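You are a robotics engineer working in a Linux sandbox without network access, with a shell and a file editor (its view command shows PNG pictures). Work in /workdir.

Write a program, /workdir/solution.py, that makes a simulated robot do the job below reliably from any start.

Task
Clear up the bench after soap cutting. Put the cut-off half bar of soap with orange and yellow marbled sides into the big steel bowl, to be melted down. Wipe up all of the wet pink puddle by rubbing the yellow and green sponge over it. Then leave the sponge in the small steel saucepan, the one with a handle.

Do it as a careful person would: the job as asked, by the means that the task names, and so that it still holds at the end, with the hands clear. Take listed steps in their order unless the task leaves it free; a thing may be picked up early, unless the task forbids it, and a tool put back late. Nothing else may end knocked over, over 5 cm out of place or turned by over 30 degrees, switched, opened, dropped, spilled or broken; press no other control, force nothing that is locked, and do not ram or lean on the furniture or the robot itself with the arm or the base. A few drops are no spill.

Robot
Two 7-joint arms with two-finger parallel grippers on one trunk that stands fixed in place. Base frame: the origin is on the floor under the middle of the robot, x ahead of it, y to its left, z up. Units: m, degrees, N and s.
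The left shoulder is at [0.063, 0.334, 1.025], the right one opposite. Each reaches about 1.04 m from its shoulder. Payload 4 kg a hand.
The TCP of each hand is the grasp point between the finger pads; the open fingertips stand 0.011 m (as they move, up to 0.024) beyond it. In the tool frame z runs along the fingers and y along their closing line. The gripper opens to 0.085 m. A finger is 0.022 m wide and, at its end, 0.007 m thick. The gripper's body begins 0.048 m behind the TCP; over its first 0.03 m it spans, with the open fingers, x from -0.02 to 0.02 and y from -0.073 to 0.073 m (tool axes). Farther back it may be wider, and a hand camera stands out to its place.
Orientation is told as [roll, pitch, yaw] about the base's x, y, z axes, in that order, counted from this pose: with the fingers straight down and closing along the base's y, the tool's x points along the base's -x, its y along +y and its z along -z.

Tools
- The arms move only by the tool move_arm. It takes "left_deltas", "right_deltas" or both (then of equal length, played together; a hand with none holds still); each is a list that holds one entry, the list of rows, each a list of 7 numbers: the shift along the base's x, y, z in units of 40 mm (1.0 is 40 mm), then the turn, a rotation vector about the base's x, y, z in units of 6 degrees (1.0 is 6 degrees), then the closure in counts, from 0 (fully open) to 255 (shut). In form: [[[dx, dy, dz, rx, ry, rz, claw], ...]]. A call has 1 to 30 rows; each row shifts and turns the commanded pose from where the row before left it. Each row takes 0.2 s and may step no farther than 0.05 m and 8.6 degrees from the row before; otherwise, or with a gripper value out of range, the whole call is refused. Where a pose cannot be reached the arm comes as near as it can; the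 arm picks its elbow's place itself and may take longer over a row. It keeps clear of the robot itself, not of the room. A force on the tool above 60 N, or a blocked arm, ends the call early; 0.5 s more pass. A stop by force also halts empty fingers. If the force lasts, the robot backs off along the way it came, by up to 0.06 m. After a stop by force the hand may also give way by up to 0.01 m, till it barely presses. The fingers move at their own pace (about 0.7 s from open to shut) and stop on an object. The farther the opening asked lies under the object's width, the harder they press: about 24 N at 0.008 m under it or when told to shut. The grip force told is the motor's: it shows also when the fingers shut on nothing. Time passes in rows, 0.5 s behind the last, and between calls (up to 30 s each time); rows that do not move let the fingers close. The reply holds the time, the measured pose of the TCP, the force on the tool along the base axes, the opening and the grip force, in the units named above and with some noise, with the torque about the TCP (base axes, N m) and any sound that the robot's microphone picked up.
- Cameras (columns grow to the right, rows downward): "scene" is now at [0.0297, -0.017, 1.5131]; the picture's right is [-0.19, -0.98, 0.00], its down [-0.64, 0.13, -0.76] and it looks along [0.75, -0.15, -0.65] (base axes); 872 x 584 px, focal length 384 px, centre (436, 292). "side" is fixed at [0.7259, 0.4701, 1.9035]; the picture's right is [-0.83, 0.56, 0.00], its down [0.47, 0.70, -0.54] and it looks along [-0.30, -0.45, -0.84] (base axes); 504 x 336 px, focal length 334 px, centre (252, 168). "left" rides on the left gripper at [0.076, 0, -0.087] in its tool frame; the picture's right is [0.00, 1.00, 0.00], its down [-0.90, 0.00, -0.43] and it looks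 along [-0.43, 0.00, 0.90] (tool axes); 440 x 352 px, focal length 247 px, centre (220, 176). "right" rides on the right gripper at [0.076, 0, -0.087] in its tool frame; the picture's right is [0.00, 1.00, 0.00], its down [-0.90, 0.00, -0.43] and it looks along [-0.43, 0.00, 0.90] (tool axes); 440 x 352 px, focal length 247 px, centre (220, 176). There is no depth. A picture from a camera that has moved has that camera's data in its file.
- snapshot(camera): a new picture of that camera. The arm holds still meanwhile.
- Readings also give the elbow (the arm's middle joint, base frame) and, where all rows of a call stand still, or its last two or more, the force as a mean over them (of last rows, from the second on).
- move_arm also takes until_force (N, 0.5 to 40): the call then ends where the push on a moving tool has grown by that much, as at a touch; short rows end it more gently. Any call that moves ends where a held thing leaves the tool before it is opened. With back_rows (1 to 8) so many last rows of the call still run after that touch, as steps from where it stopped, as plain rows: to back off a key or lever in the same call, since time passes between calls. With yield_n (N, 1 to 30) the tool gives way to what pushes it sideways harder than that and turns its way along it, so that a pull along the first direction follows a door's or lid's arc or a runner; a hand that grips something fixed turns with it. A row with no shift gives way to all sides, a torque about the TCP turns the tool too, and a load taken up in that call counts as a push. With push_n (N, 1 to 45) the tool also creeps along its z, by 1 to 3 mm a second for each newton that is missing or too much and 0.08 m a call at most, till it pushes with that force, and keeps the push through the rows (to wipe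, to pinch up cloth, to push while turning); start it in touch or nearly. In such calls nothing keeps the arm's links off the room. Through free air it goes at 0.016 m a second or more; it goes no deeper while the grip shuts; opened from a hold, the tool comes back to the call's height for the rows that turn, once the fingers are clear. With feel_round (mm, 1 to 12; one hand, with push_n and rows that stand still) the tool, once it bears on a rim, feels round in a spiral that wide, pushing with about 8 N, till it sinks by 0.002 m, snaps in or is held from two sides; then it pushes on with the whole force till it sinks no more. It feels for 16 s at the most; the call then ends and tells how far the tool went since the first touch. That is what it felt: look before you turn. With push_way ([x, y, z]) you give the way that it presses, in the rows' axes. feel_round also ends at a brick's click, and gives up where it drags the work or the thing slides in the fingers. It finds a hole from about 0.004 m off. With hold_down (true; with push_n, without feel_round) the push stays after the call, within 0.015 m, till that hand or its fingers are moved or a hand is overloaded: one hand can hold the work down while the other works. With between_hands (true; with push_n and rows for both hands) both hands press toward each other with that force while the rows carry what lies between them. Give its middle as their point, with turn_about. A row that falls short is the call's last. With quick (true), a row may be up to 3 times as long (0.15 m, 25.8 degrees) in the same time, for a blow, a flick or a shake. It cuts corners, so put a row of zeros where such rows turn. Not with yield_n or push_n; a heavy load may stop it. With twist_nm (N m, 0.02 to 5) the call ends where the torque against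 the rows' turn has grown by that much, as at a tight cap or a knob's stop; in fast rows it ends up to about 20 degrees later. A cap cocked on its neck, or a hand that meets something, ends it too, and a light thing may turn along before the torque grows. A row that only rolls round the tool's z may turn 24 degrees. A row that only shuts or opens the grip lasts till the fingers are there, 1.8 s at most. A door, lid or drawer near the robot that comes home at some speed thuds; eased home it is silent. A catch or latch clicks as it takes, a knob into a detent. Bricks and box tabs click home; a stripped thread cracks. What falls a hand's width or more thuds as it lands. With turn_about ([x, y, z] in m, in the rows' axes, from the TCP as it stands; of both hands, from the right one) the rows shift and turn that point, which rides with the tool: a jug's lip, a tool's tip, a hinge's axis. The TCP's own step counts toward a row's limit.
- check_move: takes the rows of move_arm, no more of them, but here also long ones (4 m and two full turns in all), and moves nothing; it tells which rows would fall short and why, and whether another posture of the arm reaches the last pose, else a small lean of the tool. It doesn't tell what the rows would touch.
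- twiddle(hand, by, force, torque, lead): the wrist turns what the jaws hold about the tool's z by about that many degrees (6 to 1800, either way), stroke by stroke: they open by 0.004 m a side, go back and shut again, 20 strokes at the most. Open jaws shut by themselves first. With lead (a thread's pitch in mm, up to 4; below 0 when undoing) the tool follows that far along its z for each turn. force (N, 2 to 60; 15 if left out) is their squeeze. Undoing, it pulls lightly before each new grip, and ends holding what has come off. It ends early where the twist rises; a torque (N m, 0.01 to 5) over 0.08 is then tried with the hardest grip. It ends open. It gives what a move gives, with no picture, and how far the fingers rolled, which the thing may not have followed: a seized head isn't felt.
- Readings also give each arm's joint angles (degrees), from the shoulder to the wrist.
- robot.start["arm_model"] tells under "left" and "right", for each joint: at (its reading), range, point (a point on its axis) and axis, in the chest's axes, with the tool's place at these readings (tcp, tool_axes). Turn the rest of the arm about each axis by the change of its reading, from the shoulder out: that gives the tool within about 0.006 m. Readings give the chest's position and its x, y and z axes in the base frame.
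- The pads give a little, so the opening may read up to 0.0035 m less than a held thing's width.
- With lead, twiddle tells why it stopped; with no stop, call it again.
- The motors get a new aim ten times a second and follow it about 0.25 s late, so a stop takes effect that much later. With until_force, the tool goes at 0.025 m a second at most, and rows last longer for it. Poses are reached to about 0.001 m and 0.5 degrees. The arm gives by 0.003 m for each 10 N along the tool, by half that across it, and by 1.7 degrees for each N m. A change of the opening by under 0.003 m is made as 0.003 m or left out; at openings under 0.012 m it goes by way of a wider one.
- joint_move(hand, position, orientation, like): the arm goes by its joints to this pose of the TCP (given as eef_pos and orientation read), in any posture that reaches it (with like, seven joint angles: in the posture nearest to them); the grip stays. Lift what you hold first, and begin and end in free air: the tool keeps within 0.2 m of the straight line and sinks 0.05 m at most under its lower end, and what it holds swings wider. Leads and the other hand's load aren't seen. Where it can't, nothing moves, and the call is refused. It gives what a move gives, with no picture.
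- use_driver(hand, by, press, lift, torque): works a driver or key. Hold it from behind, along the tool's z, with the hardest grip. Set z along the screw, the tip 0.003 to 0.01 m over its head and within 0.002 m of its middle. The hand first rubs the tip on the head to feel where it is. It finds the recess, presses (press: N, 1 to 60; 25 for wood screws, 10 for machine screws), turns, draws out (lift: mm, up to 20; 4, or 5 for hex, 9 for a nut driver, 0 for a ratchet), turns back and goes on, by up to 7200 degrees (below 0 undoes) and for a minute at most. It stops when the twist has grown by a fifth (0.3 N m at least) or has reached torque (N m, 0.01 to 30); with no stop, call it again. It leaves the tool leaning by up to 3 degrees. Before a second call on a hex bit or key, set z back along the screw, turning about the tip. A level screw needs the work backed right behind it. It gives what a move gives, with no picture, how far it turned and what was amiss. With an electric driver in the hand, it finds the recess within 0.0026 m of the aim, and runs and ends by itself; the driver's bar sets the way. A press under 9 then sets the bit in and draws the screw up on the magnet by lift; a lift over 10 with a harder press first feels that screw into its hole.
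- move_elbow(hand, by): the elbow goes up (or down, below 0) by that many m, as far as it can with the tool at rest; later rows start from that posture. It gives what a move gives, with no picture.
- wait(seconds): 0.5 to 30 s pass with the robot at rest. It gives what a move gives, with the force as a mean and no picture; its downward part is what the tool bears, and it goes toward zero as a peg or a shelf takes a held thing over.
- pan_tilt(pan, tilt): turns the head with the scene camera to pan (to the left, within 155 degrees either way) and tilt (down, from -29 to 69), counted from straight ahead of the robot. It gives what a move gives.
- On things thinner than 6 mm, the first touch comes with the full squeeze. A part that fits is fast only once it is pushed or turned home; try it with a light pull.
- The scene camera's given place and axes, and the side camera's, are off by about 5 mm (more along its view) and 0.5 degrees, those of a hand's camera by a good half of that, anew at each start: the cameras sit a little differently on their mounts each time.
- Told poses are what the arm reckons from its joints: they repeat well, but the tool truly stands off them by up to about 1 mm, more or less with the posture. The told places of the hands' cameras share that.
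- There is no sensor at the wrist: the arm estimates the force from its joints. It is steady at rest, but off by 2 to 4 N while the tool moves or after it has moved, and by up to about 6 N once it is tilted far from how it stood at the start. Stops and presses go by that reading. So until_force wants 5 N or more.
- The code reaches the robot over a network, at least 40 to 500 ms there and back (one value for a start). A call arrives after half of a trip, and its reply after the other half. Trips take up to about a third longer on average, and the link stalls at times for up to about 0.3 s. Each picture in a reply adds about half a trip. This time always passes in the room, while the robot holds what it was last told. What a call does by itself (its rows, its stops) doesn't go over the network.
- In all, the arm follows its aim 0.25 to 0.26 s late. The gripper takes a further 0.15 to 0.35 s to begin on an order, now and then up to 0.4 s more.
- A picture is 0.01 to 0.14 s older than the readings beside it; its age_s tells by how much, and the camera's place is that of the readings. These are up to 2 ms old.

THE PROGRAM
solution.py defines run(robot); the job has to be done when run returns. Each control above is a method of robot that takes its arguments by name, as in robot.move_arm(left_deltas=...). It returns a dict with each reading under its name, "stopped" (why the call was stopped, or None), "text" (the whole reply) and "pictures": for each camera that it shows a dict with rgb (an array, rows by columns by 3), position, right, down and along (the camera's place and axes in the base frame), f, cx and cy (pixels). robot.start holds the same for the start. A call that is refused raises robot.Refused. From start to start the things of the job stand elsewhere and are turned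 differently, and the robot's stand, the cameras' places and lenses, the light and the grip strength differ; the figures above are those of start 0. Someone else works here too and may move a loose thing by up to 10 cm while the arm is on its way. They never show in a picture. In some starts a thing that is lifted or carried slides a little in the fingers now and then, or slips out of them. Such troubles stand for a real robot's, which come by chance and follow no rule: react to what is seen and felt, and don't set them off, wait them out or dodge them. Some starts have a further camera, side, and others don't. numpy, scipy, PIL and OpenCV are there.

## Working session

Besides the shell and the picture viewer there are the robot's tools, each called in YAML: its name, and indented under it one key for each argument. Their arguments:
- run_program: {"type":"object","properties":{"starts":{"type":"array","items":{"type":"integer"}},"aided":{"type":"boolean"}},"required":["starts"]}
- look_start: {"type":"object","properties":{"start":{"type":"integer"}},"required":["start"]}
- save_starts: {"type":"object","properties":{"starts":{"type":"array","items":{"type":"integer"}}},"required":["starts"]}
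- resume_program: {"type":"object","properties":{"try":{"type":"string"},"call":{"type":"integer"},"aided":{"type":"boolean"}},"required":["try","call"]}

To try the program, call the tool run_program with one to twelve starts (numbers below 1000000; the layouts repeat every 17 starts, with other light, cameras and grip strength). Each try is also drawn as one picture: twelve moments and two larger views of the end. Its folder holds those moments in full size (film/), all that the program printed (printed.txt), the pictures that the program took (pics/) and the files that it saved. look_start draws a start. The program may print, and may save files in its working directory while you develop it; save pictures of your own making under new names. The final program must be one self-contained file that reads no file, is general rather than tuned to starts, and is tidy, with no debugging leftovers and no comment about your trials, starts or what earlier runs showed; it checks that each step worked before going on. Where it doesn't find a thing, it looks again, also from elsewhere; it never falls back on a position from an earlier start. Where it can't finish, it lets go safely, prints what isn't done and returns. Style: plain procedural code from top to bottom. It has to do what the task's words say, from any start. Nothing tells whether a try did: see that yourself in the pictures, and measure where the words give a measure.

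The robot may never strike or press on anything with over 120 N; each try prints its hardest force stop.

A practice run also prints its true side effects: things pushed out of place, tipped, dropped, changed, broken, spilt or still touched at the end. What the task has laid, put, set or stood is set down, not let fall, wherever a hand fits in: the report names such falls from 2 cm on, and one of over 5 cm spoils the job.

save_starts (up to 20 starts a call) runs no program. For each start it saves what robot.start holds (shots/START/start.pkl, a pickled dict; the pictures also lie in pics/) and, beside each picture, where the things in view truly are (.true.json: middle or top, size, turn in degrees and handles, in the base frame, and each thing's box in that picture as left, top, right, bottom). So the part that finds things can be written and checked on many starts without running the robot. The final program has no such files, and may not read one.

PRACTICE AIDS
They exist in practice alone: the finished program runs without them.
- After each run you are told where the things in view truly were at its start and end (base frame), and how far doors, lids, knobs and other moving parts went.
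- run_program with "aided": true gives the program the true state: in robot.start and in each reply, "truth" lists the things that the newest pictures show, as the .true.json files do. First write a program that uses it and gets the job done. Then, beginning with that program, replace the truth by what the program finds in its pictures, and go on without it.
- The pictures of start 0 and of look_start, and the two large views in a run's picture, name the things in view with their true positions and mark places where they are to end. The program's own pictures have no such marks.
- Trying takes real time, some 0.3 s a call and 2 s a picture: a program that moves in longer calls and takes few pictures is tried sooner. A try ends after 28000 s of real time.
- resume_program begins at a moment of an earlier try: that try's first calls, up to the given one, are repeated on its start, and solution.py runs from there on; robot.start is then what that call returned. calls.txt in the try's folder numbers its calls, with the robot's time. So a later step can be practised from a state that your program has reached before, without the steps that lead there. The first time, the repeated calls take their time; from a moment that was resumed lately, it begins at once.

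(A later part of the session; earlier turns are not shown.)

run_program:
  starts: [101,202,303,404,505,606,707,808,909,1010,1111,1212]

```text
start 101: the program ran to its end; ended at 188 s after 109 calls; force stops 0; side effects: none; picture: runs/020_start101/film.png
truly, at the start (base frame, m): marbled soap half bar middle [0.496, 0.459, 0.879], turned -90.0 degrees; steel mixing bowl middle [0.62, 0.14, 0.922], turned -90.0 degrees; sponge middle [0.535, -0.113, 0.876]; milk pan middle [0.546, -0.483, 0.909], turned 29.0 degrees; tar soap bar middle [0.54, 0.317, 0.9], turned -90.0 degrees; tar soap bar middle [0.536, 0.311, 0.873], turned -90.0 degrees
truly, at the end (base frame, m): marbled soap half bar middle [0.615, 0.139, 0.883], turned -70.0 degrees; steel mixing bowl middle [0.62, 0.14, 0.922], turned -90.0 degrees; sponge middle [0.476, -0.522, 0.881]; milk pan middle [0.546, -0.483, 0.909], turned 29.0 degrees; plain soap bar middle [0.579, 0.473, 0.929], turned -90.0 degrees; plain soap bar middle [0.577, 0.49, 0.9], turned -90.0 degrees; clay soap bar middle [0.558, 0.614, 0.893], turned -90.0 degrees; plain soap bar middle [0.577, 0.491, 0.873], turned -90.0 degrees; clay soap bar middle [0.58, 0.614, 0.893], turned -90.0 degrees; tar soap bar middle [0.54, 0.317, 0.9], turned -90.0 degrees; rose soap bar middle [0.602, 0.615, 0.893], turned -90.0 degrees; sage soap bar middle [0.645, 0.51, 0.893], turned -90.0 degrees; rose soap bar middle [0.622, 0.614, 0.892], turned -90.0 degrees; charcoal soap bar middle [0.63, 0.399, 0.893], turned -90.0 degrees; tar soap bar middle [0.536, 0.311, 0.873], turned -90.0 degrees; sage soap bar middle [0.669, 0.509, 0.893], turned -90.0 degrees
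truly, parts that move: press ram slides from 0 (shut) to 38 (open) mm: -0 at the start, -0 to -0 on the way, -0 at the end; press lever turns from 0 (shut) to 90 (open) degrees: -0 at the start, -0 to -0 on the way, -0 at the end; kitchen scale tare button slides from 0 (shut) to 2 (open) mm: -0 at the start, -0 to -0 on the way, -0 at the end

start 202: the program ran to its end; ended at 173 s after 109 calls; force stops 0; side effects: none; picture: runs/020_start202/film.png
truly, at the start (base frame, m): marbled soap half bar middle [0.496, 0.409, 0.879], turned -90.0 degrees; steel mixing bowl middle [0.62, 0.09, 0.922], turned -90.0 degrees; sponge middle [0.521, -0.106, 0.876]; milk pan middle [0.553, -0.432, 0.909], turned 156.0 degrees; tar soap bar middle [0.54, 0.267, 0.9], turned -90.0 degrees; tar soap bar middle [0.536, 0.261, 0.873], turned -90.0 degrees
truly, at the end (base frame, m): marbled soap half bar middle [0.615, 0.089, 0.883], turned -75.0 degrees; steel mixing bowl middle [0.62, 0.09, 0.922], turned -90.0 degrees; sponge middle [0.62, -0.466, 0.881]; milk pan middle [0.553, -0.432, 0.909], turned 156.0 degrees; plain soap bar middle [0.579, 0.423, 0.929], turned -90.0 degrees; clay soap bar middle [0.558, 0.564, 0.893], turned -90.0 degrees; plain soap bar middle [0.577, 0.44, 0.9], turned -90.0 degrees; clay soap bar middle [0.58, 0.564, 0.893], turned -90.0 degrees; rose soap bar middle [0.602, 0.565, 0.893], turned -90.0 degrees; plain soap bar middle [0.577, 0.441, 0.873], turned -90.0 degrees; rose soap bar middle [0.622, 0.564, 0.892], turned -90.0 degrees; sage soap bar middle [0.645, 0.46, 0.893], turned -90.0 degrees; rose soap bar middle [0.645, 0.564, 0.892], turned -90.0 degrees; tar soap bar middle [0.54, 0.267, 0.9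], turned -90.0 degrees; sage soap bar middle [0.669, 0.459, 0.893], turned -90.0 degrees; charcoal soap bar middle [0.63, 0.349, 0.893], turned -90.0 degrees
truly, parts that move: press ram slides from 0 (shut) to 38 (open) mm: -0 at the start, -0 to -0 on the way, -0 at the end; press lever turns from 0 (shut) to 90 (open) degrees: -0 at the start, -0 to -0 on the way, -0 at the end; kitchen scale tare button slides from 0 (shut) to 2 (open) mm: -0 at the start, -0 to -0 on the way, -0 at the end; pink pigment pump slides from 0 (shut) to 13 (open) mm: -0 at the start, -0 to -0 on the way, -0 at the end

start 303: the program ran to its end; ended at 259 s after 145 calls; force stops 0; side effects: none; picture: runs/020_start303/film.png
truly, at the start (base frame, m): marbled soap half bar middle [0.521, 0.419, 0.879], turned 87.0 degrees; steel mixing bowl middle [0.67, 0.09, 0.922], turned -90.0 degrees; sponge middle [0.549, -0.142, 0.876]; milk pan middle [0.612, -0.407, 0.909], turned 141.0 degrees; tar soap bar middle [0.59, 0.267, 0.9], turned -90.0 degrees; tar soap bar middle [0.586, 0.261, 0.873], turned -90.0 degrees
truly, at the end (base frame, m): marbled soap half bar middle [0.675, 0.098, 0.883], turned 107.0 degrees; steel mixing bowl middle [0.67, 0.09, 0.922], turned -90.0 degrees; sponge middle [0.666, -0.456, 0.881]; milk pan middle [0.612, -0.407, 0.909], turned 141.0 degrees; plain soap bar middle [0.629, 0.423, 0.929], turned -90.0 degrees; clay soap bar middle [0.608, 0.564, 0.893], turned -90.0 degrees; plain soap bar middle [0.627, 0.44, 0.9], turned -90.0 degrees; clay soap bar middle [0.63, 0.564, 0.893], turned -90.0 degrees; plain soap bar middle [0.627, 0.441, 0.873], turned -90.0 degrees; rose soap bar middle [0.652, 0.565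, 0.893], turned -90.0 degrees; rose soap bar middle [0.672, 0.564, 0.892], turned -90.0 degrees; tar soap bar middle [0.59, 0.267, 0.9], turned -90.0 degrees; sage soap bar middle [0.695, 0.46, 0.893], turned -90.0 degrees; rose soap bar middle [0.695, 0.564, 0.892], turned -90.0 degrees; soap crumb middle [0.62, 0.324, 0.861], turned -82.0 degrees; charcoal soap bar middle [0.68, 0.349, 0.893], turned -90.0 degrees
truly, parts that move: press ram slides from 0 (shut) to 38 (open) mm: -0 at the start, -0 to -0 on the way, -0 at the end; press lever turns from 0 (shut) to 90 (open) degrees: -0 at the start, -0 to -0 on the way, -0 at the end; kitchen scale tare button slides from 0 (shut) to 2 (open) mm: -0 at the start, -0 to -0 on the way, -0 at the end; pink pigment pump slides from 0 (shut) to 13 (open) mm: -0 at the start, -0 to -0 on the way, -0 at the end

start 404: the program ran to its end; ended at 487 s after 315 calls; force stops 0; side effects: sponge was laid on the spill, not wiped over it; picture: runs/020_start404/film.png
truly, at the start (base frame, m): marbled soap half bar middle [0.451, 0.447, 0.879], turned -88.0 degrees; steel mixing bowl middle [0.527, 0.06, 0.922], turned -84.0 degrees; sponge middle [0.455, -0.181, 0.876]; milk pan middle [0.532, -0.476, 0.909], turned -10.0 degrees; tar soap bar middle [0.49, 0.267, 0.9], turned -90.0 degrees; tar soap bar middle [0.486, 0.261, 0.873], turned -90.0 degrees
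truly, at the end (base frame, m): marbled soap half bar middle [0.527, 0.06, 0.883], turned -82.0 degrees; steel mixing bowl middle [0.527, 0.06, 0.922], turned -84.0 degrees; sponge middle [0.419, -0.181, 0.876]; milk pan middle [0.532, -0.476, 0.909], turned -10.0 degrees; plain soap bar middle [0.529, 0.423, 0.929], turned -90.0 degrees; plain soap bar middle [0.527, 0.44, 0.9], turned -90.0 degrees; clay soap bar middle [0.508, 0.564, 0.893], turned -90.0 degrees; clay soap bar middle [0.53, 0.564, 0.893], turned -90.0 degrees; rose soap bar middle [0.552, 0.565, 0.893], turned -90.0 degrees; plain soap bar middle [0.527, 0.441, 0.873], turned -90.0 degrees; rose soap bar middle [0.572, 0.564, 0.892], turned -90.0 degrees; sage soap bar middle [0.595, 0.46, 0.893], turned -90.0 degrees; rose soap bar middle [0.595, 0.564, 0.892], turned -90.0 degrees; sage soap bar middle [0.619, 0.459, 0.893], turned -90.0 degrees; rose soap bar middle [0.621, 0.566, 0.893], turned -90.0 degrees; charcoal soap bar middle [0.58, 0.349, 0.893], turned -90.0 degrees
truly, parts that move: press ram slides from 0 (shut) to 38 (open) mm: -0 at the start, -0 to -0 on the way, -0 at the end; press lever turns from 0 (shut) to 90 (open) degrees: -0 at the start, -0 to -0 on the way, -0 at the end; kitchen scale tare button slides from 0 (shut) to 2 (open) mm: -0 at the start, -0 to -0 on the way, -0 at the end; desk fan vanes turns from 0 (shut) to 180 (open) degrees: 0 at the start, 0 to 0 on the way, 0 at the end
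Not done: the puddle is not wiped up.
Not done: the sponge is not in the saucepan.

start 505: the program ran to its end; ended at 181 s after 108 calls; force stops 0; side effects: none; picture: runs/020_start505/film.png
truly, at the start (base frame, m): marbled soap half bar middle [0.546, 0.459, 0.879], turned -90.0 degrees; steel mixing bowl middle [0.67, 0.14, 0.922], turned -90.0 degrees; sponge middle [0.576, -0.094, 0.876]; milk pan middle [0.547, -0.323, 0.909], turned -88.0 degrees
truly, at the end (base frame, m): marbled soap half bar middle [0.662, 0.139, 0.883], turned -68.0 degrees; steel mixing bowl middle [0.67, 0.14, 0.922], turned -90.0 degrees; sponge middle [0.545, -0.248, 0.881]; milk pan middle [0.547, -0.323, 0.909], turned -88.0 degrees; plain soap bar middle [0.629, 0.473, 0.929], turned -90.0 degrees; plain soap bar middle [0.627, 0.49, 0.9], turned -90.0 degrees; clay soap bar middle [0.608, 0.614, 0.893], turned -90.0 degrees; plain soap bar middle [0.627, 0.491, 0.873], turned -90.0 degrees; tar soap bar middle [0.59, 0.317, 0.9], turned -90.0 degrees; clay soap bar middle [0.63, 0.614, 0.893], turned -90.0 degrees; rose soap bar middle [0.652, 0.615, 0.893], turned -90.0 degrees; tar soap bar middle [0.586, 0.311, 0.873], turned -90.0 degrees; sage soap bar middle [0.695, 0.51, 0.893], turned -90.0 degrees; rose soap bar middle [0.672, 0.614, 0.892], turned -90.0 degrees; charcoal soap bar middle [0.68, 0.399, 0.893], turned -90.0 degrees; rose soap bar middle [0.695, 0.614, 0.892], turned -90.0 degrees
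truly, parts that move: press ram slides from 0 (shut) to 38 (open) mm: -0 at the start, -0 to -0 on the way, -0 at the end; press lever turns from 0 (shut) to 90 (open) degrees: -0 at the start, -0 to -0 on the way, -0 at the end; kitchen scale tare button slides from 0 (shut) to 2 (open) mm: -0 at the start, -0 to -0 on the way, -0 at the end

start 606: the program ran to its end; ended at 195 s after 108 calls; force stops 0; side effects: none; picture: runs/020_start606/film.png
truly, at the start (base frame, m): marbled soap half bar middle [0.438, 0.613, 0.879], turned 77.0 degrees; steel mixing bowl middle [0.57, 0.14, 0.922], turned -90.0 degrees; sponge middle [0.439, -0.139, 0.876]; milk pan middle [0.498, -0.438, 0.909], turned -45.0 degrees; tar soap bar middle [0.49, 0.317, 0.9], turned -90.0 degrees; tar soap bar middle [0.486, 0.311, 0.873], turned -90.0 degrees
truly, at the end (base frame, m): marbled soap half bar middle [0.566, 0.138, 0.883], turned 108.0 degrees; steel mixing bowl middle [0.57, 0.14, 0.922], turned -90.0 degrees; sponge middle [0.447, -0.387, 0.881]; milk pan middle [0.498, -0.438, 0.909], turned -45.0 degrees; plain soap bar middle [0.529, 0.473, 0.929], turned -90.0 degrees; plain soap bar middle [0.527, 0.49, 0.9], turned -90.0 degrees; clay soap bar middle [0.508, 0.614, 0.893], turned -90.0 degrees; plain soap bar middle [0.527, 0.491, 0.873], turned -90.0 degrees; clay soap bar middle [0.53, 0.614, 0.893], turned -90.0 degrees; tar soap bar middle [0.49, 0.317, 0.9], turned -90.0 degrees; rose soap bar middle [0.552, 0.615, 0.893], turned -90.0 degrees; sage soap bar middle [0.595, 0.51, 0.893], turned -90.0 degrees; charcoal soap bar middle [0.58, 0.399, 0.893], turned -90.0 degrees; rose soap bar middle [0.572, 0.614, 0.892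], turned -90.0 degrees; sage soap bar middle [0.619, 0.509, 0.893], turned -90.0 degrees; rose soap bar middle [0.595, 0.614, 0.892], turned -90.0 degrees
truly, parts that move: press ram slides from 0 (shut) to 38 (open) mm: -0 at the start, -0 to -0 on the way, -0 at the end; press lever turns from 0 (shut) to 90 (open) degrees: -0 at the start, -0 to -0 on the way, -0 at the end; kitchen scale tare button slides from 0 (shut) to 2 (open) mm: -0 at the start, -0 to -0 on the way, -0 at the end

start 707: the program ran to its end; ended at 180 s after 108 calls; force stops 0; side effects: none; picture: runs/020_start707/film.png
truly, at the start (base frame, m): marbled soap half bar middle [0.469, 0.408, 0.879], turned 88.0 degrees; steel mixing bowl middle [0.62, 0.09, 0.922], turned -90.0 degrees; sponge middle [0.492, -0.204, 0.876]; milk pan middle [0.544, -0.521, 0.909], turned -129.0 degrees; tar soap bar middle [0.54, 0.267, 0.9], turned -90.0 degrees; tar soap bar middle [0.536, 0.261, 0.873], turned -90.0 degrees; plain soap bar middle [0.579, 0.423, 0.929], turned -90.0 degrees
truly, at the end (base frame, m): marbled soap half bar middle [0.616, 0.087, 0.883], turned 105.0 degrees; steel mixing bowl middle [0.62, 0.09, 0.922], turned -90.0 degrees; sponge middle [0.592, -0.468, 0.881]; milk pan middle [0.544, -0.521, 0.909], turned -129.0 degrees; plain soap bar middle [0.579, 0.423, 0.929], turned -90.0 degrees; clay soap bar middle [0.558, 0.564, 0.893], turned -90.0 degrees; plain soap bar middle [0.577, 0.44, 0.9], turned -90.0 degrees; clay soap bar middle [0.58, 0.564, 0.893], turned -90.0 degrees; rose soap bar middle [0.602, 0.565, 0.893], turned -90.0 degrees; plain soap bar middle [0.577, 0.441, 0.873], turned -90.0 degrees; rose soap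 bar middle [0.622, 0.564, 0.892], turned -90.0 degrees; sage soap bar middle [0.645, 0.46, 0.893], turned -90.0 degrees; rose soap bar middle [0.645, 0.564, 0.892], turned -90.0 degrees; tar soap bar middle [0.54, 0.267, 0.9], turned -90.0 degrees; sage soap bar middle [0.669, 0.459, 0.893], turned -90.0 degrees; charcoal soap bar middle [0.63, 0.349, 0.893], turned -90.0 degrees
truly, parts that move: press ram slides from 0 (shut) to 38 (open) mm: -0 at the start, -0 to -0 on the way, -0 at the end; press lever turns from 0 (shut) to 90 (open) degrees: -0 at the start, -0 to -0 on the way, -0 at the end; kitchen scale tare button slides from 0 (shut) to 2 (open) mm: -0 at the start, -0 to -0 on the way, -0 at the end; pink pigment pump slides from 0 (shut) to 13 (open) mm: -0 at the start, -0 to -0 on the way, -0 at the end

start 808: the program ran to its end; ended at 251 s after 130 calls; force stops 0; side effects: none; picture: runs/020_start808/film.png
truly, at the start (base frame, m): marbled soap half bar middle [0.496, 0.459, 0.879], turned -90.0 degrees; steel mixing bowl middle [0.62, 0.14, 0.922], turned -90.0 degrees; sponge middle [0.634, -0.244, 0.876]; milk pan middle [0.529, -0.533, 0.909], turned -119.0 degrees; tar soap bar middle [0.54, 0.317, 0.9], turned -90.0 degrees; tar soap bar middle [0.536, 0.311, 0.873], turned -90.0 degrees
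truly, at the end (base frame, m): marbled soap half bar middle [0.618, 0.138, 0.883], turned -70.0 degrees; steel mixing bowl middle [0.62, 0.14, 0.922], turned -90.0 degrees; sponge middle [0.568, -0.469, 0.881]; milk pan middle [0.529, -0.533, 0.909], turned -119.0 degrees; plain soap bar middle [0.579, 0.473, 0.929], turned -90.0 degrees; plain soap bar middle [0.577, 0.49, 0.9], turned -90.0 degrees; clay soap bar middle [0.558, 0.614, 0.893], turned -90.0 degrees; plain soap bar middle [0.577, 0.491, 0.873], turned -90.0 degrees; clay soap bar middle [0.58, 0.614, 0.893], turned -90.0 degrees; tar soap bar middle [0.54, 0.317, 0.9], turned -90.0 degrees; rose soap bar middle [0.602, 0.615, 0.893], turned -90.0 degrees; sage soap bar middle [0.645, 0.51, 0.893], turned -90.0 degrees; charcoal soap bar middle [0.63, 0.399, 0.893], turned -90.0 degrees; rose soap bar middle [0.622, 0.614, 0.892], turned -90.0 degrees; tar soap bar middle [0.536, 0.311, 0.873], turned -90.0 degrees; sage soap bar middle [0.669, 0.509, 0.893], turned -90.0 degrees
truly, parts that move: press ram slides from 0 (shut) to 38 (open) mm: -0 at the start, -0 to -0 on the way, -0 at the end; press lever turns from 0 (shut) to 90 (open) degrees: -0 at the start, -0 to -0 on the way, -0 at the end; kitchen scale tare button slides from 0 (shut) to 2 (open) mm: -0 at the start, -0 to -0 on the way, -0 at the end

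start 909: the program ran to its end; ended at 203 s after 134 calls; force stops 0; side effects: none; picture: runs/020_start909/film.png
truly, at the start (base frame, m): marbled soap half bar middle [0.487, 0.435, 0.879], turned 85.0 degrees; steel mixing bowl middle [0.62, 0.09, 0.922], turned -90.0 degrees; sponge middle [0.518, -0.215, 0.876]; milk pan middle [0.553, -0.629, 0.909], turned -158.0 degrees; tar soap bar middle [0.54, 0.267, 0.9], turned -90.0 degrees; tar soap bar middle [0.536, 0.261, 0.873], turned -90.0 degrees
truly, at the end (base frame, m): marbled soap half bar middle [0.621, 0.087, 0.883], turned 56.0 degrees; steel mixing bowl middle [0.62, 0.09, 0.922], turned -90.0 degrees; sponge middle [0.626, -0.606, 0.881]; milk pan middle [0.553, -0.629, 0.909], turned -158.0 degrees; plain soap bar middle [0.579, 0.423, 0.929], turned -90.0 degrees; clay soap bar middle [0.558, 0.564, 0.893], turned -90.0 degrees; plain soap bar middle [0.577, 0.44, 0.9], turned -90.0 degrees; clay soap bar middle [0.58, 0.564, 0.893], turned -90.0 degrees; rose soap bar middle [0.602, 0.565, 0.893], turned -90.0 degrees; plain soap bar middle [0.577, 0.441, 0.873], turned -90.0 degrees; rose soap bar middle [0.622, 0.564, 0.892], turned -90.0 degrees; sage soap bar middle [0.645, 0.46, 0.893], turned -90.0 degrees; rose soap bar middle [0.645, 0.564, 0.892], turned -90.0 degrees; tar soap bar middle [0.54, 0.267, 0.9], turned -90.0 degrees; sage soap bar middle [0.669, 0.459, 0.893], turned -90.0 degrees; charcoal soap bar middle [0.63, 0.349, 0.893], turned -90.0 degrees
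truly, parts that move: press ram slides from 0 (shut) to 38 (open) mm: -0 at the start, -0 to -0 on the way, -0 at the end; press lever turns from 0 (shut) to 90 (open) degrees: -0 at the start, -0 to -0 on the way, -0 at the end; kitchen scale tare button slides from 0 (shut) to 2 (open) mm: -0 at the start, -0 to -0 on the way, -0 at the end; pink pigment pump slides from 0 (shut) to 13 (open) mm: -0 at the start, -0 to -0 on the way, -0 at the end

start 1010: the program ran to its end; ended at 228 s after 130 calls; force stops 0; side effects: none; picture: runs/020_start1010/film.png
truly, at the start (base frame, m): marbled soap half bar middle [0.528, 0.395, 0.879], turned -92.0 degrees; steel mixing bowl middle [0.67, 0.04, 0.922], turned -90.0 degrees; sponge middle [0.549, -0.24, 0.876]; milk pan middle [0.705, -0.513, 0.909], turned 86.0 degrees; tar soap bar middle [0.59, 0.217, 0.9], turned -90.0 degrees; tar soap bar middle [0.586, 0.211, 0.873], turned -90.0 degrees
truly, at the end (base frame, m): marbled soap half bar middle [0.668, 0.045, 0.883], turned -77.0 degrees; steel mixing bowl middle [0.67, 0.04, 0.922], turned -90.0 degrees; sponge middle [0.696, -0.589, 0.881]; milk pan middle [0.705, -0.513, 0.909], turned 86.0 degrees; clay soap bar middle [0.608, 0.514, 0.893], turned -90.0 degrees; plain soap bar middle [0.629, 0.373, 0.929], turned -90.0 degrees; clay soap bar middle [0.63, 0.514, 0.893], turned -90.0 degrees; plain soap bar middle [0.627, 0.39, 0.9], turned -90.0 degrees; rose soap bar middle [0.652, 0.515, 0.893], turned -90.0 degrees; rose soap bar middle [0.672, 0.514, 0.892], turned -90.0 degrees; plain soap bar middle [0.627, 0.391, 0.873], turned -90.0 degrees; rose soap bar middle [0.695, 0.514, 0.892], turned -90.0 degrees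; sage soap bar middle [0.695, 0.41, 0.893], turned -90.0 degrees; rose soap bar middle [0.721, 0.515, 0.893], turned -90.0 degrees
truly, parts that move: press ram slides from 0 (shut) to 38 (open) mm: -0 at the start, -0 to -0 on the way, -0 at the end; press lever turns from 0 (shut) to 90 (open) degrees: -0 at the start, -0 to -0 on the way, -0 at the end; pink pigment pump slides from 0 (shut) to 13 (open) mm: -0 at the start, -0 to -0 on the way, -0 at the end; kitchen scale tare button slides from 0 (shut) to 2 (open) mm: -0 at the start, -0 to -0 on the way, -0 at the end

start 1111: the program ran to its end; ended at 214 s after 125 calls; force stops 0; side effects: none; picture: runs/020_start1111/film.png
truly, at the start (base frame, m): marbled soap half bar middle [0.496, 0.409, 0.879], turned -90.0 degrees; steel mixing bowl middle [0.62, 0.09, 0.922], turned -90.0 degrees; sponge middle [0.536, -0.179, 0.876]; milk pan middle [0.558, -0.536, 0.909], turned -17.0 degrees; tar soap bar middle [0.54, 0.267, 0.9], turned -90.0 degrees; tar soap bar middle [0.536, 0.261, 0.873], turned -90.0 degrees
truly, at the end (base frame, m): marbled soap half bar middle [0.613, 0.091, 0.883], turned -76.0 degrees; steel mixing bowl middle [0.62, 0.094, 0.922], turned -90.0 degrees; sponge middle [0.49, -0.513, 0.881]; milk pan middle [0.558, -0.536, 0.909], turned -17.0 degrees; plain soap bar middle [0.579, 0.423, 0.929], turned -90.0 degrees; clay soap bar middle [0.558, 0.564, 0.893], turned -90.0 degrees; plain soap bar middle [0.577, 0.44, 0.9], turned -90.0 degrees; clay soap bar middle [0.58, 0.564, 0.893], turned -90.0 degrees; rose soap bar middle [0.602, 0.565, 0.893], turned -90.0 degrees; plain soap bar middle [0.577, 0.441, 0.873], turned -90.0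 degrees; rose soap bar middle [0.622, 0.564, 0.892], turned -90.0 degrees; sage soap bar middle [0.645, 0.46, 0.893], turned -90.0 degrees; rose soap bar middle [0.645, 0.564, 0.892], turned -90.0 degrees; tar soap bar middle [0.54, 0.267, 0.9], turned -90.0 degrees; sage soap bar middle [0.669, 0.459, 0.893], turned -90.0 degrees; charcoal soap bar middle [0.63, 0.349, 0.893], turned -90.0 degrees
truly, parts that move: press ram slides from 0 (shut) to 38 (open) mm: -0 at the start, -0 to -0 on the way, -0 at the end; press lever turns from 0 (shut) to 90 (open) degrees: -0 at the start, -0 to -0 on the way, -0 at the end; kitchen scale tare button slides from 0 (shut) to 2 (open) mm: -0 at the start, -0 to -0 on the way, -0 at the end

start 1212: the program ran to its end; ended at 176 s after 108 calls; force stops 0; side effects: none; picture: runs/020_start1212/film.png
truly, at the start (base frame, m): marbled soap half bar middle [0.439, 0.426, 0.879], turned -114.0 degrees; steel mixing bowl middle [0.57, 0.09, 0.922], turned -90.0 degrees; sponge middle [0.456, -0.15, 0.876]; milk pan middle [0.512, -0.648, 0.909], turned -83.0 degrees; tar soap bar middle [0.49, 0.267, 0.9], turned -90.0 degrees; tar soap bar middle [0.486, 0.261, 0.873], turned -90.0 degrees; charcoal soap bar middle [0.58, 0.349, 0.893], turned -90.0 degrees; plain soap bar middle [0.529, 0.423, 0.929], turned -90.0 degrees
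truly, at the end (base frame, m): marbled soap half bar middle [0.569, 0.089, 0.883], turned -77.0 degrees; steel mixing bowl middle [0.57, 0.09, 0.922], turned -90.0 degrees; sponge middle [0.504, -0.57, 0.881]; milk pan middle [0.512, -0.648, 0.909], turned -83.0 degrees; plain soap bar middle [0.529, 0.423, 0.929], turned -90.0 degrees; plain soap bar middle [0.527, 0.44, 0.9], turned -90.0 degrees; clay soap bar middle [0.508, 0.564, 0.893], turned -90.0 degrees; clay soap bar middle [0.53, 0.564, 0.893], turned -90.0 degrees; rose soap bar middle [0.552, 0.565, 0.893], turned -90.0 degrees; plain soap bar middle [0.527, 0.441, 0.873], turned -90.0 degrees; rose soap bar middle [0.572, 0.564, 0.892], turned -90.0 degrees; sage soap bar middle [0.595, 0.46, 0.893], turned -90.0 degrees; rose soap bar middle [0.595, 0.564, 0.892], turned -90.0 degrees; sage soap bar middle [0.619, 0.459, 0.893], turned -90.0 degrees; rose soap bar middle [0.621, 0.565, 0.893], turned -90.0 degrees; charcoal soap bar middle [0.58, 0.349, 0.893], turned -90.0 degrees
truly, parts that move: press ram slides from 0 (shut) to 38 (open) mm: -0 at the start, -0 to -0 on the way, -0 at the end; press lever turns from 0 (shut) to 90 (open) degrees: -0 at the start, -0 to -0 on the way, -0 at the end; kitchen scale tare button slides from 0 (shut) to 2 (open) mm: -0 at the start, -0 to -0 on the way, -0 at the end
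```

```bash
cd /workdir; python3 dev/ev.py '020_*' | cut -c1-900; ls runs/020_start404; cat runs/020_start404/printed.txt | head -50
```

```text
020_start101 G#5(r6 o18 l[-6 0]) h22 t916 t916 put IN G#21(r33 o0 l[0 0]) t901 t899 dry h0 h-1 t903 put IN
020_start202 G#5(r6 o18 l[-6 0]) h20 t904 put IN G#21(r4 o12 l[0 0]) t902 t903 t900 dry h8 h9 t908 put IN
020_start303 G#5(r10 o9 l[0 0]) MOVED#7(0.462) NOPICK G#13(r2 o36 l[-6 0]) MOVED#15(0.673) NOPICK G#18(r4 o27 l[-12 0]) h51 t904 put IN G#34(r42 o0 l[0 0]) t901 t900 dry h2 h2 t907 put IN
020_start404 G#5(r6 o18 l[-12 0]) MOVED#7(0.594) NOPICK G#10(r4 o18 l[-12 0]) h18 t905 put IN G#28(r9 o0 l[0 0]) t957 t960 t956 t958 t955 t958 t955 t957 t956 t957 NOPUT t901 G#40(r7 o0 l[0 0]) NOPUT t900 G#47(r0 o3 l[0 0]) NOPUT t910 G#54(r51 o0 l[0 0]) NOPUT t910 G#61(r-1 o3 l[0 0]) MOVED#62(0.673) NOPICK G#65(r33 o0 l[0 0]) NOPUT t909 G#72(r9 o-3 l[0 0]) NOPUT t909 G#79(r4 o0 l[0 0]) MOVED#81(0.534) NOPICK
020_start505 G#5(r7 o18 l[-6 0]) h20 t904 put IN G#21(r22 o0 l[0 0]) t901 t902 dry h-1 h-1 t906 put IN
020_start606 G#5(r8 o18 l[0 0]) h18 t905 put IN G#21(r71 o0 l[0 0]) t899 t900 dry h-2 h-3 t906 put IN
020_start707 G#5(r9 o9 l[0 0]) h11 t905 put IN G#21(r19 o0 l[0 0]) t900 t900 dry h0 h1 t907 put IN
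020_start808 G#5(r9 o27 l[-6 0]) MOVED#7(0.075) NOPICK G#13(r22 o0 l[0 0]) h-3 t905 put IN G#29(r54 o0 l[0 0]) t903 t900 dry h1 h1 t906 put IN
020_start909 G#5(r6 o9 l[-6 0]) MOVED#7(0.051) NOPICK G#13(r8 o9 l[0 0]) h2 t904 put IN G#31(r1000 o0 l[0 0]) t900 t902 dry h1 h1 t904 put IN
020_start1010 G#5(r7 o9 l[-6 0]) MOVED#7(0.139) NOPICK G#13(r13 o27 l[0 0]) h27 t905 put IN G#29(r8 o0 l[0 0]) t900 t902 dry h0 h0 t904 put IN
020_start1111 G#5(r4 o18 l[-6 0]) MOVED#7(0.096) NOPICK G#13(r6 o-9 l[-6 0]) h-9 t903 put IN G#29(r40 o0 l[0 0]) t898 dry h4 h4 t904 put IN
020_start1212 G#5(r11 o18 l[0 0]) h23 t906 put IN G#21(r49 o0 l[0 0]) t899 t900 dry h1 h1 t903 put IN
calls.txt
film
film.png
out.txt
pics
printed.txt
shots.pkl
solution.py
Not done: the puddle is not wiped up.
Not done: the sponge is not in the saucepan.
```

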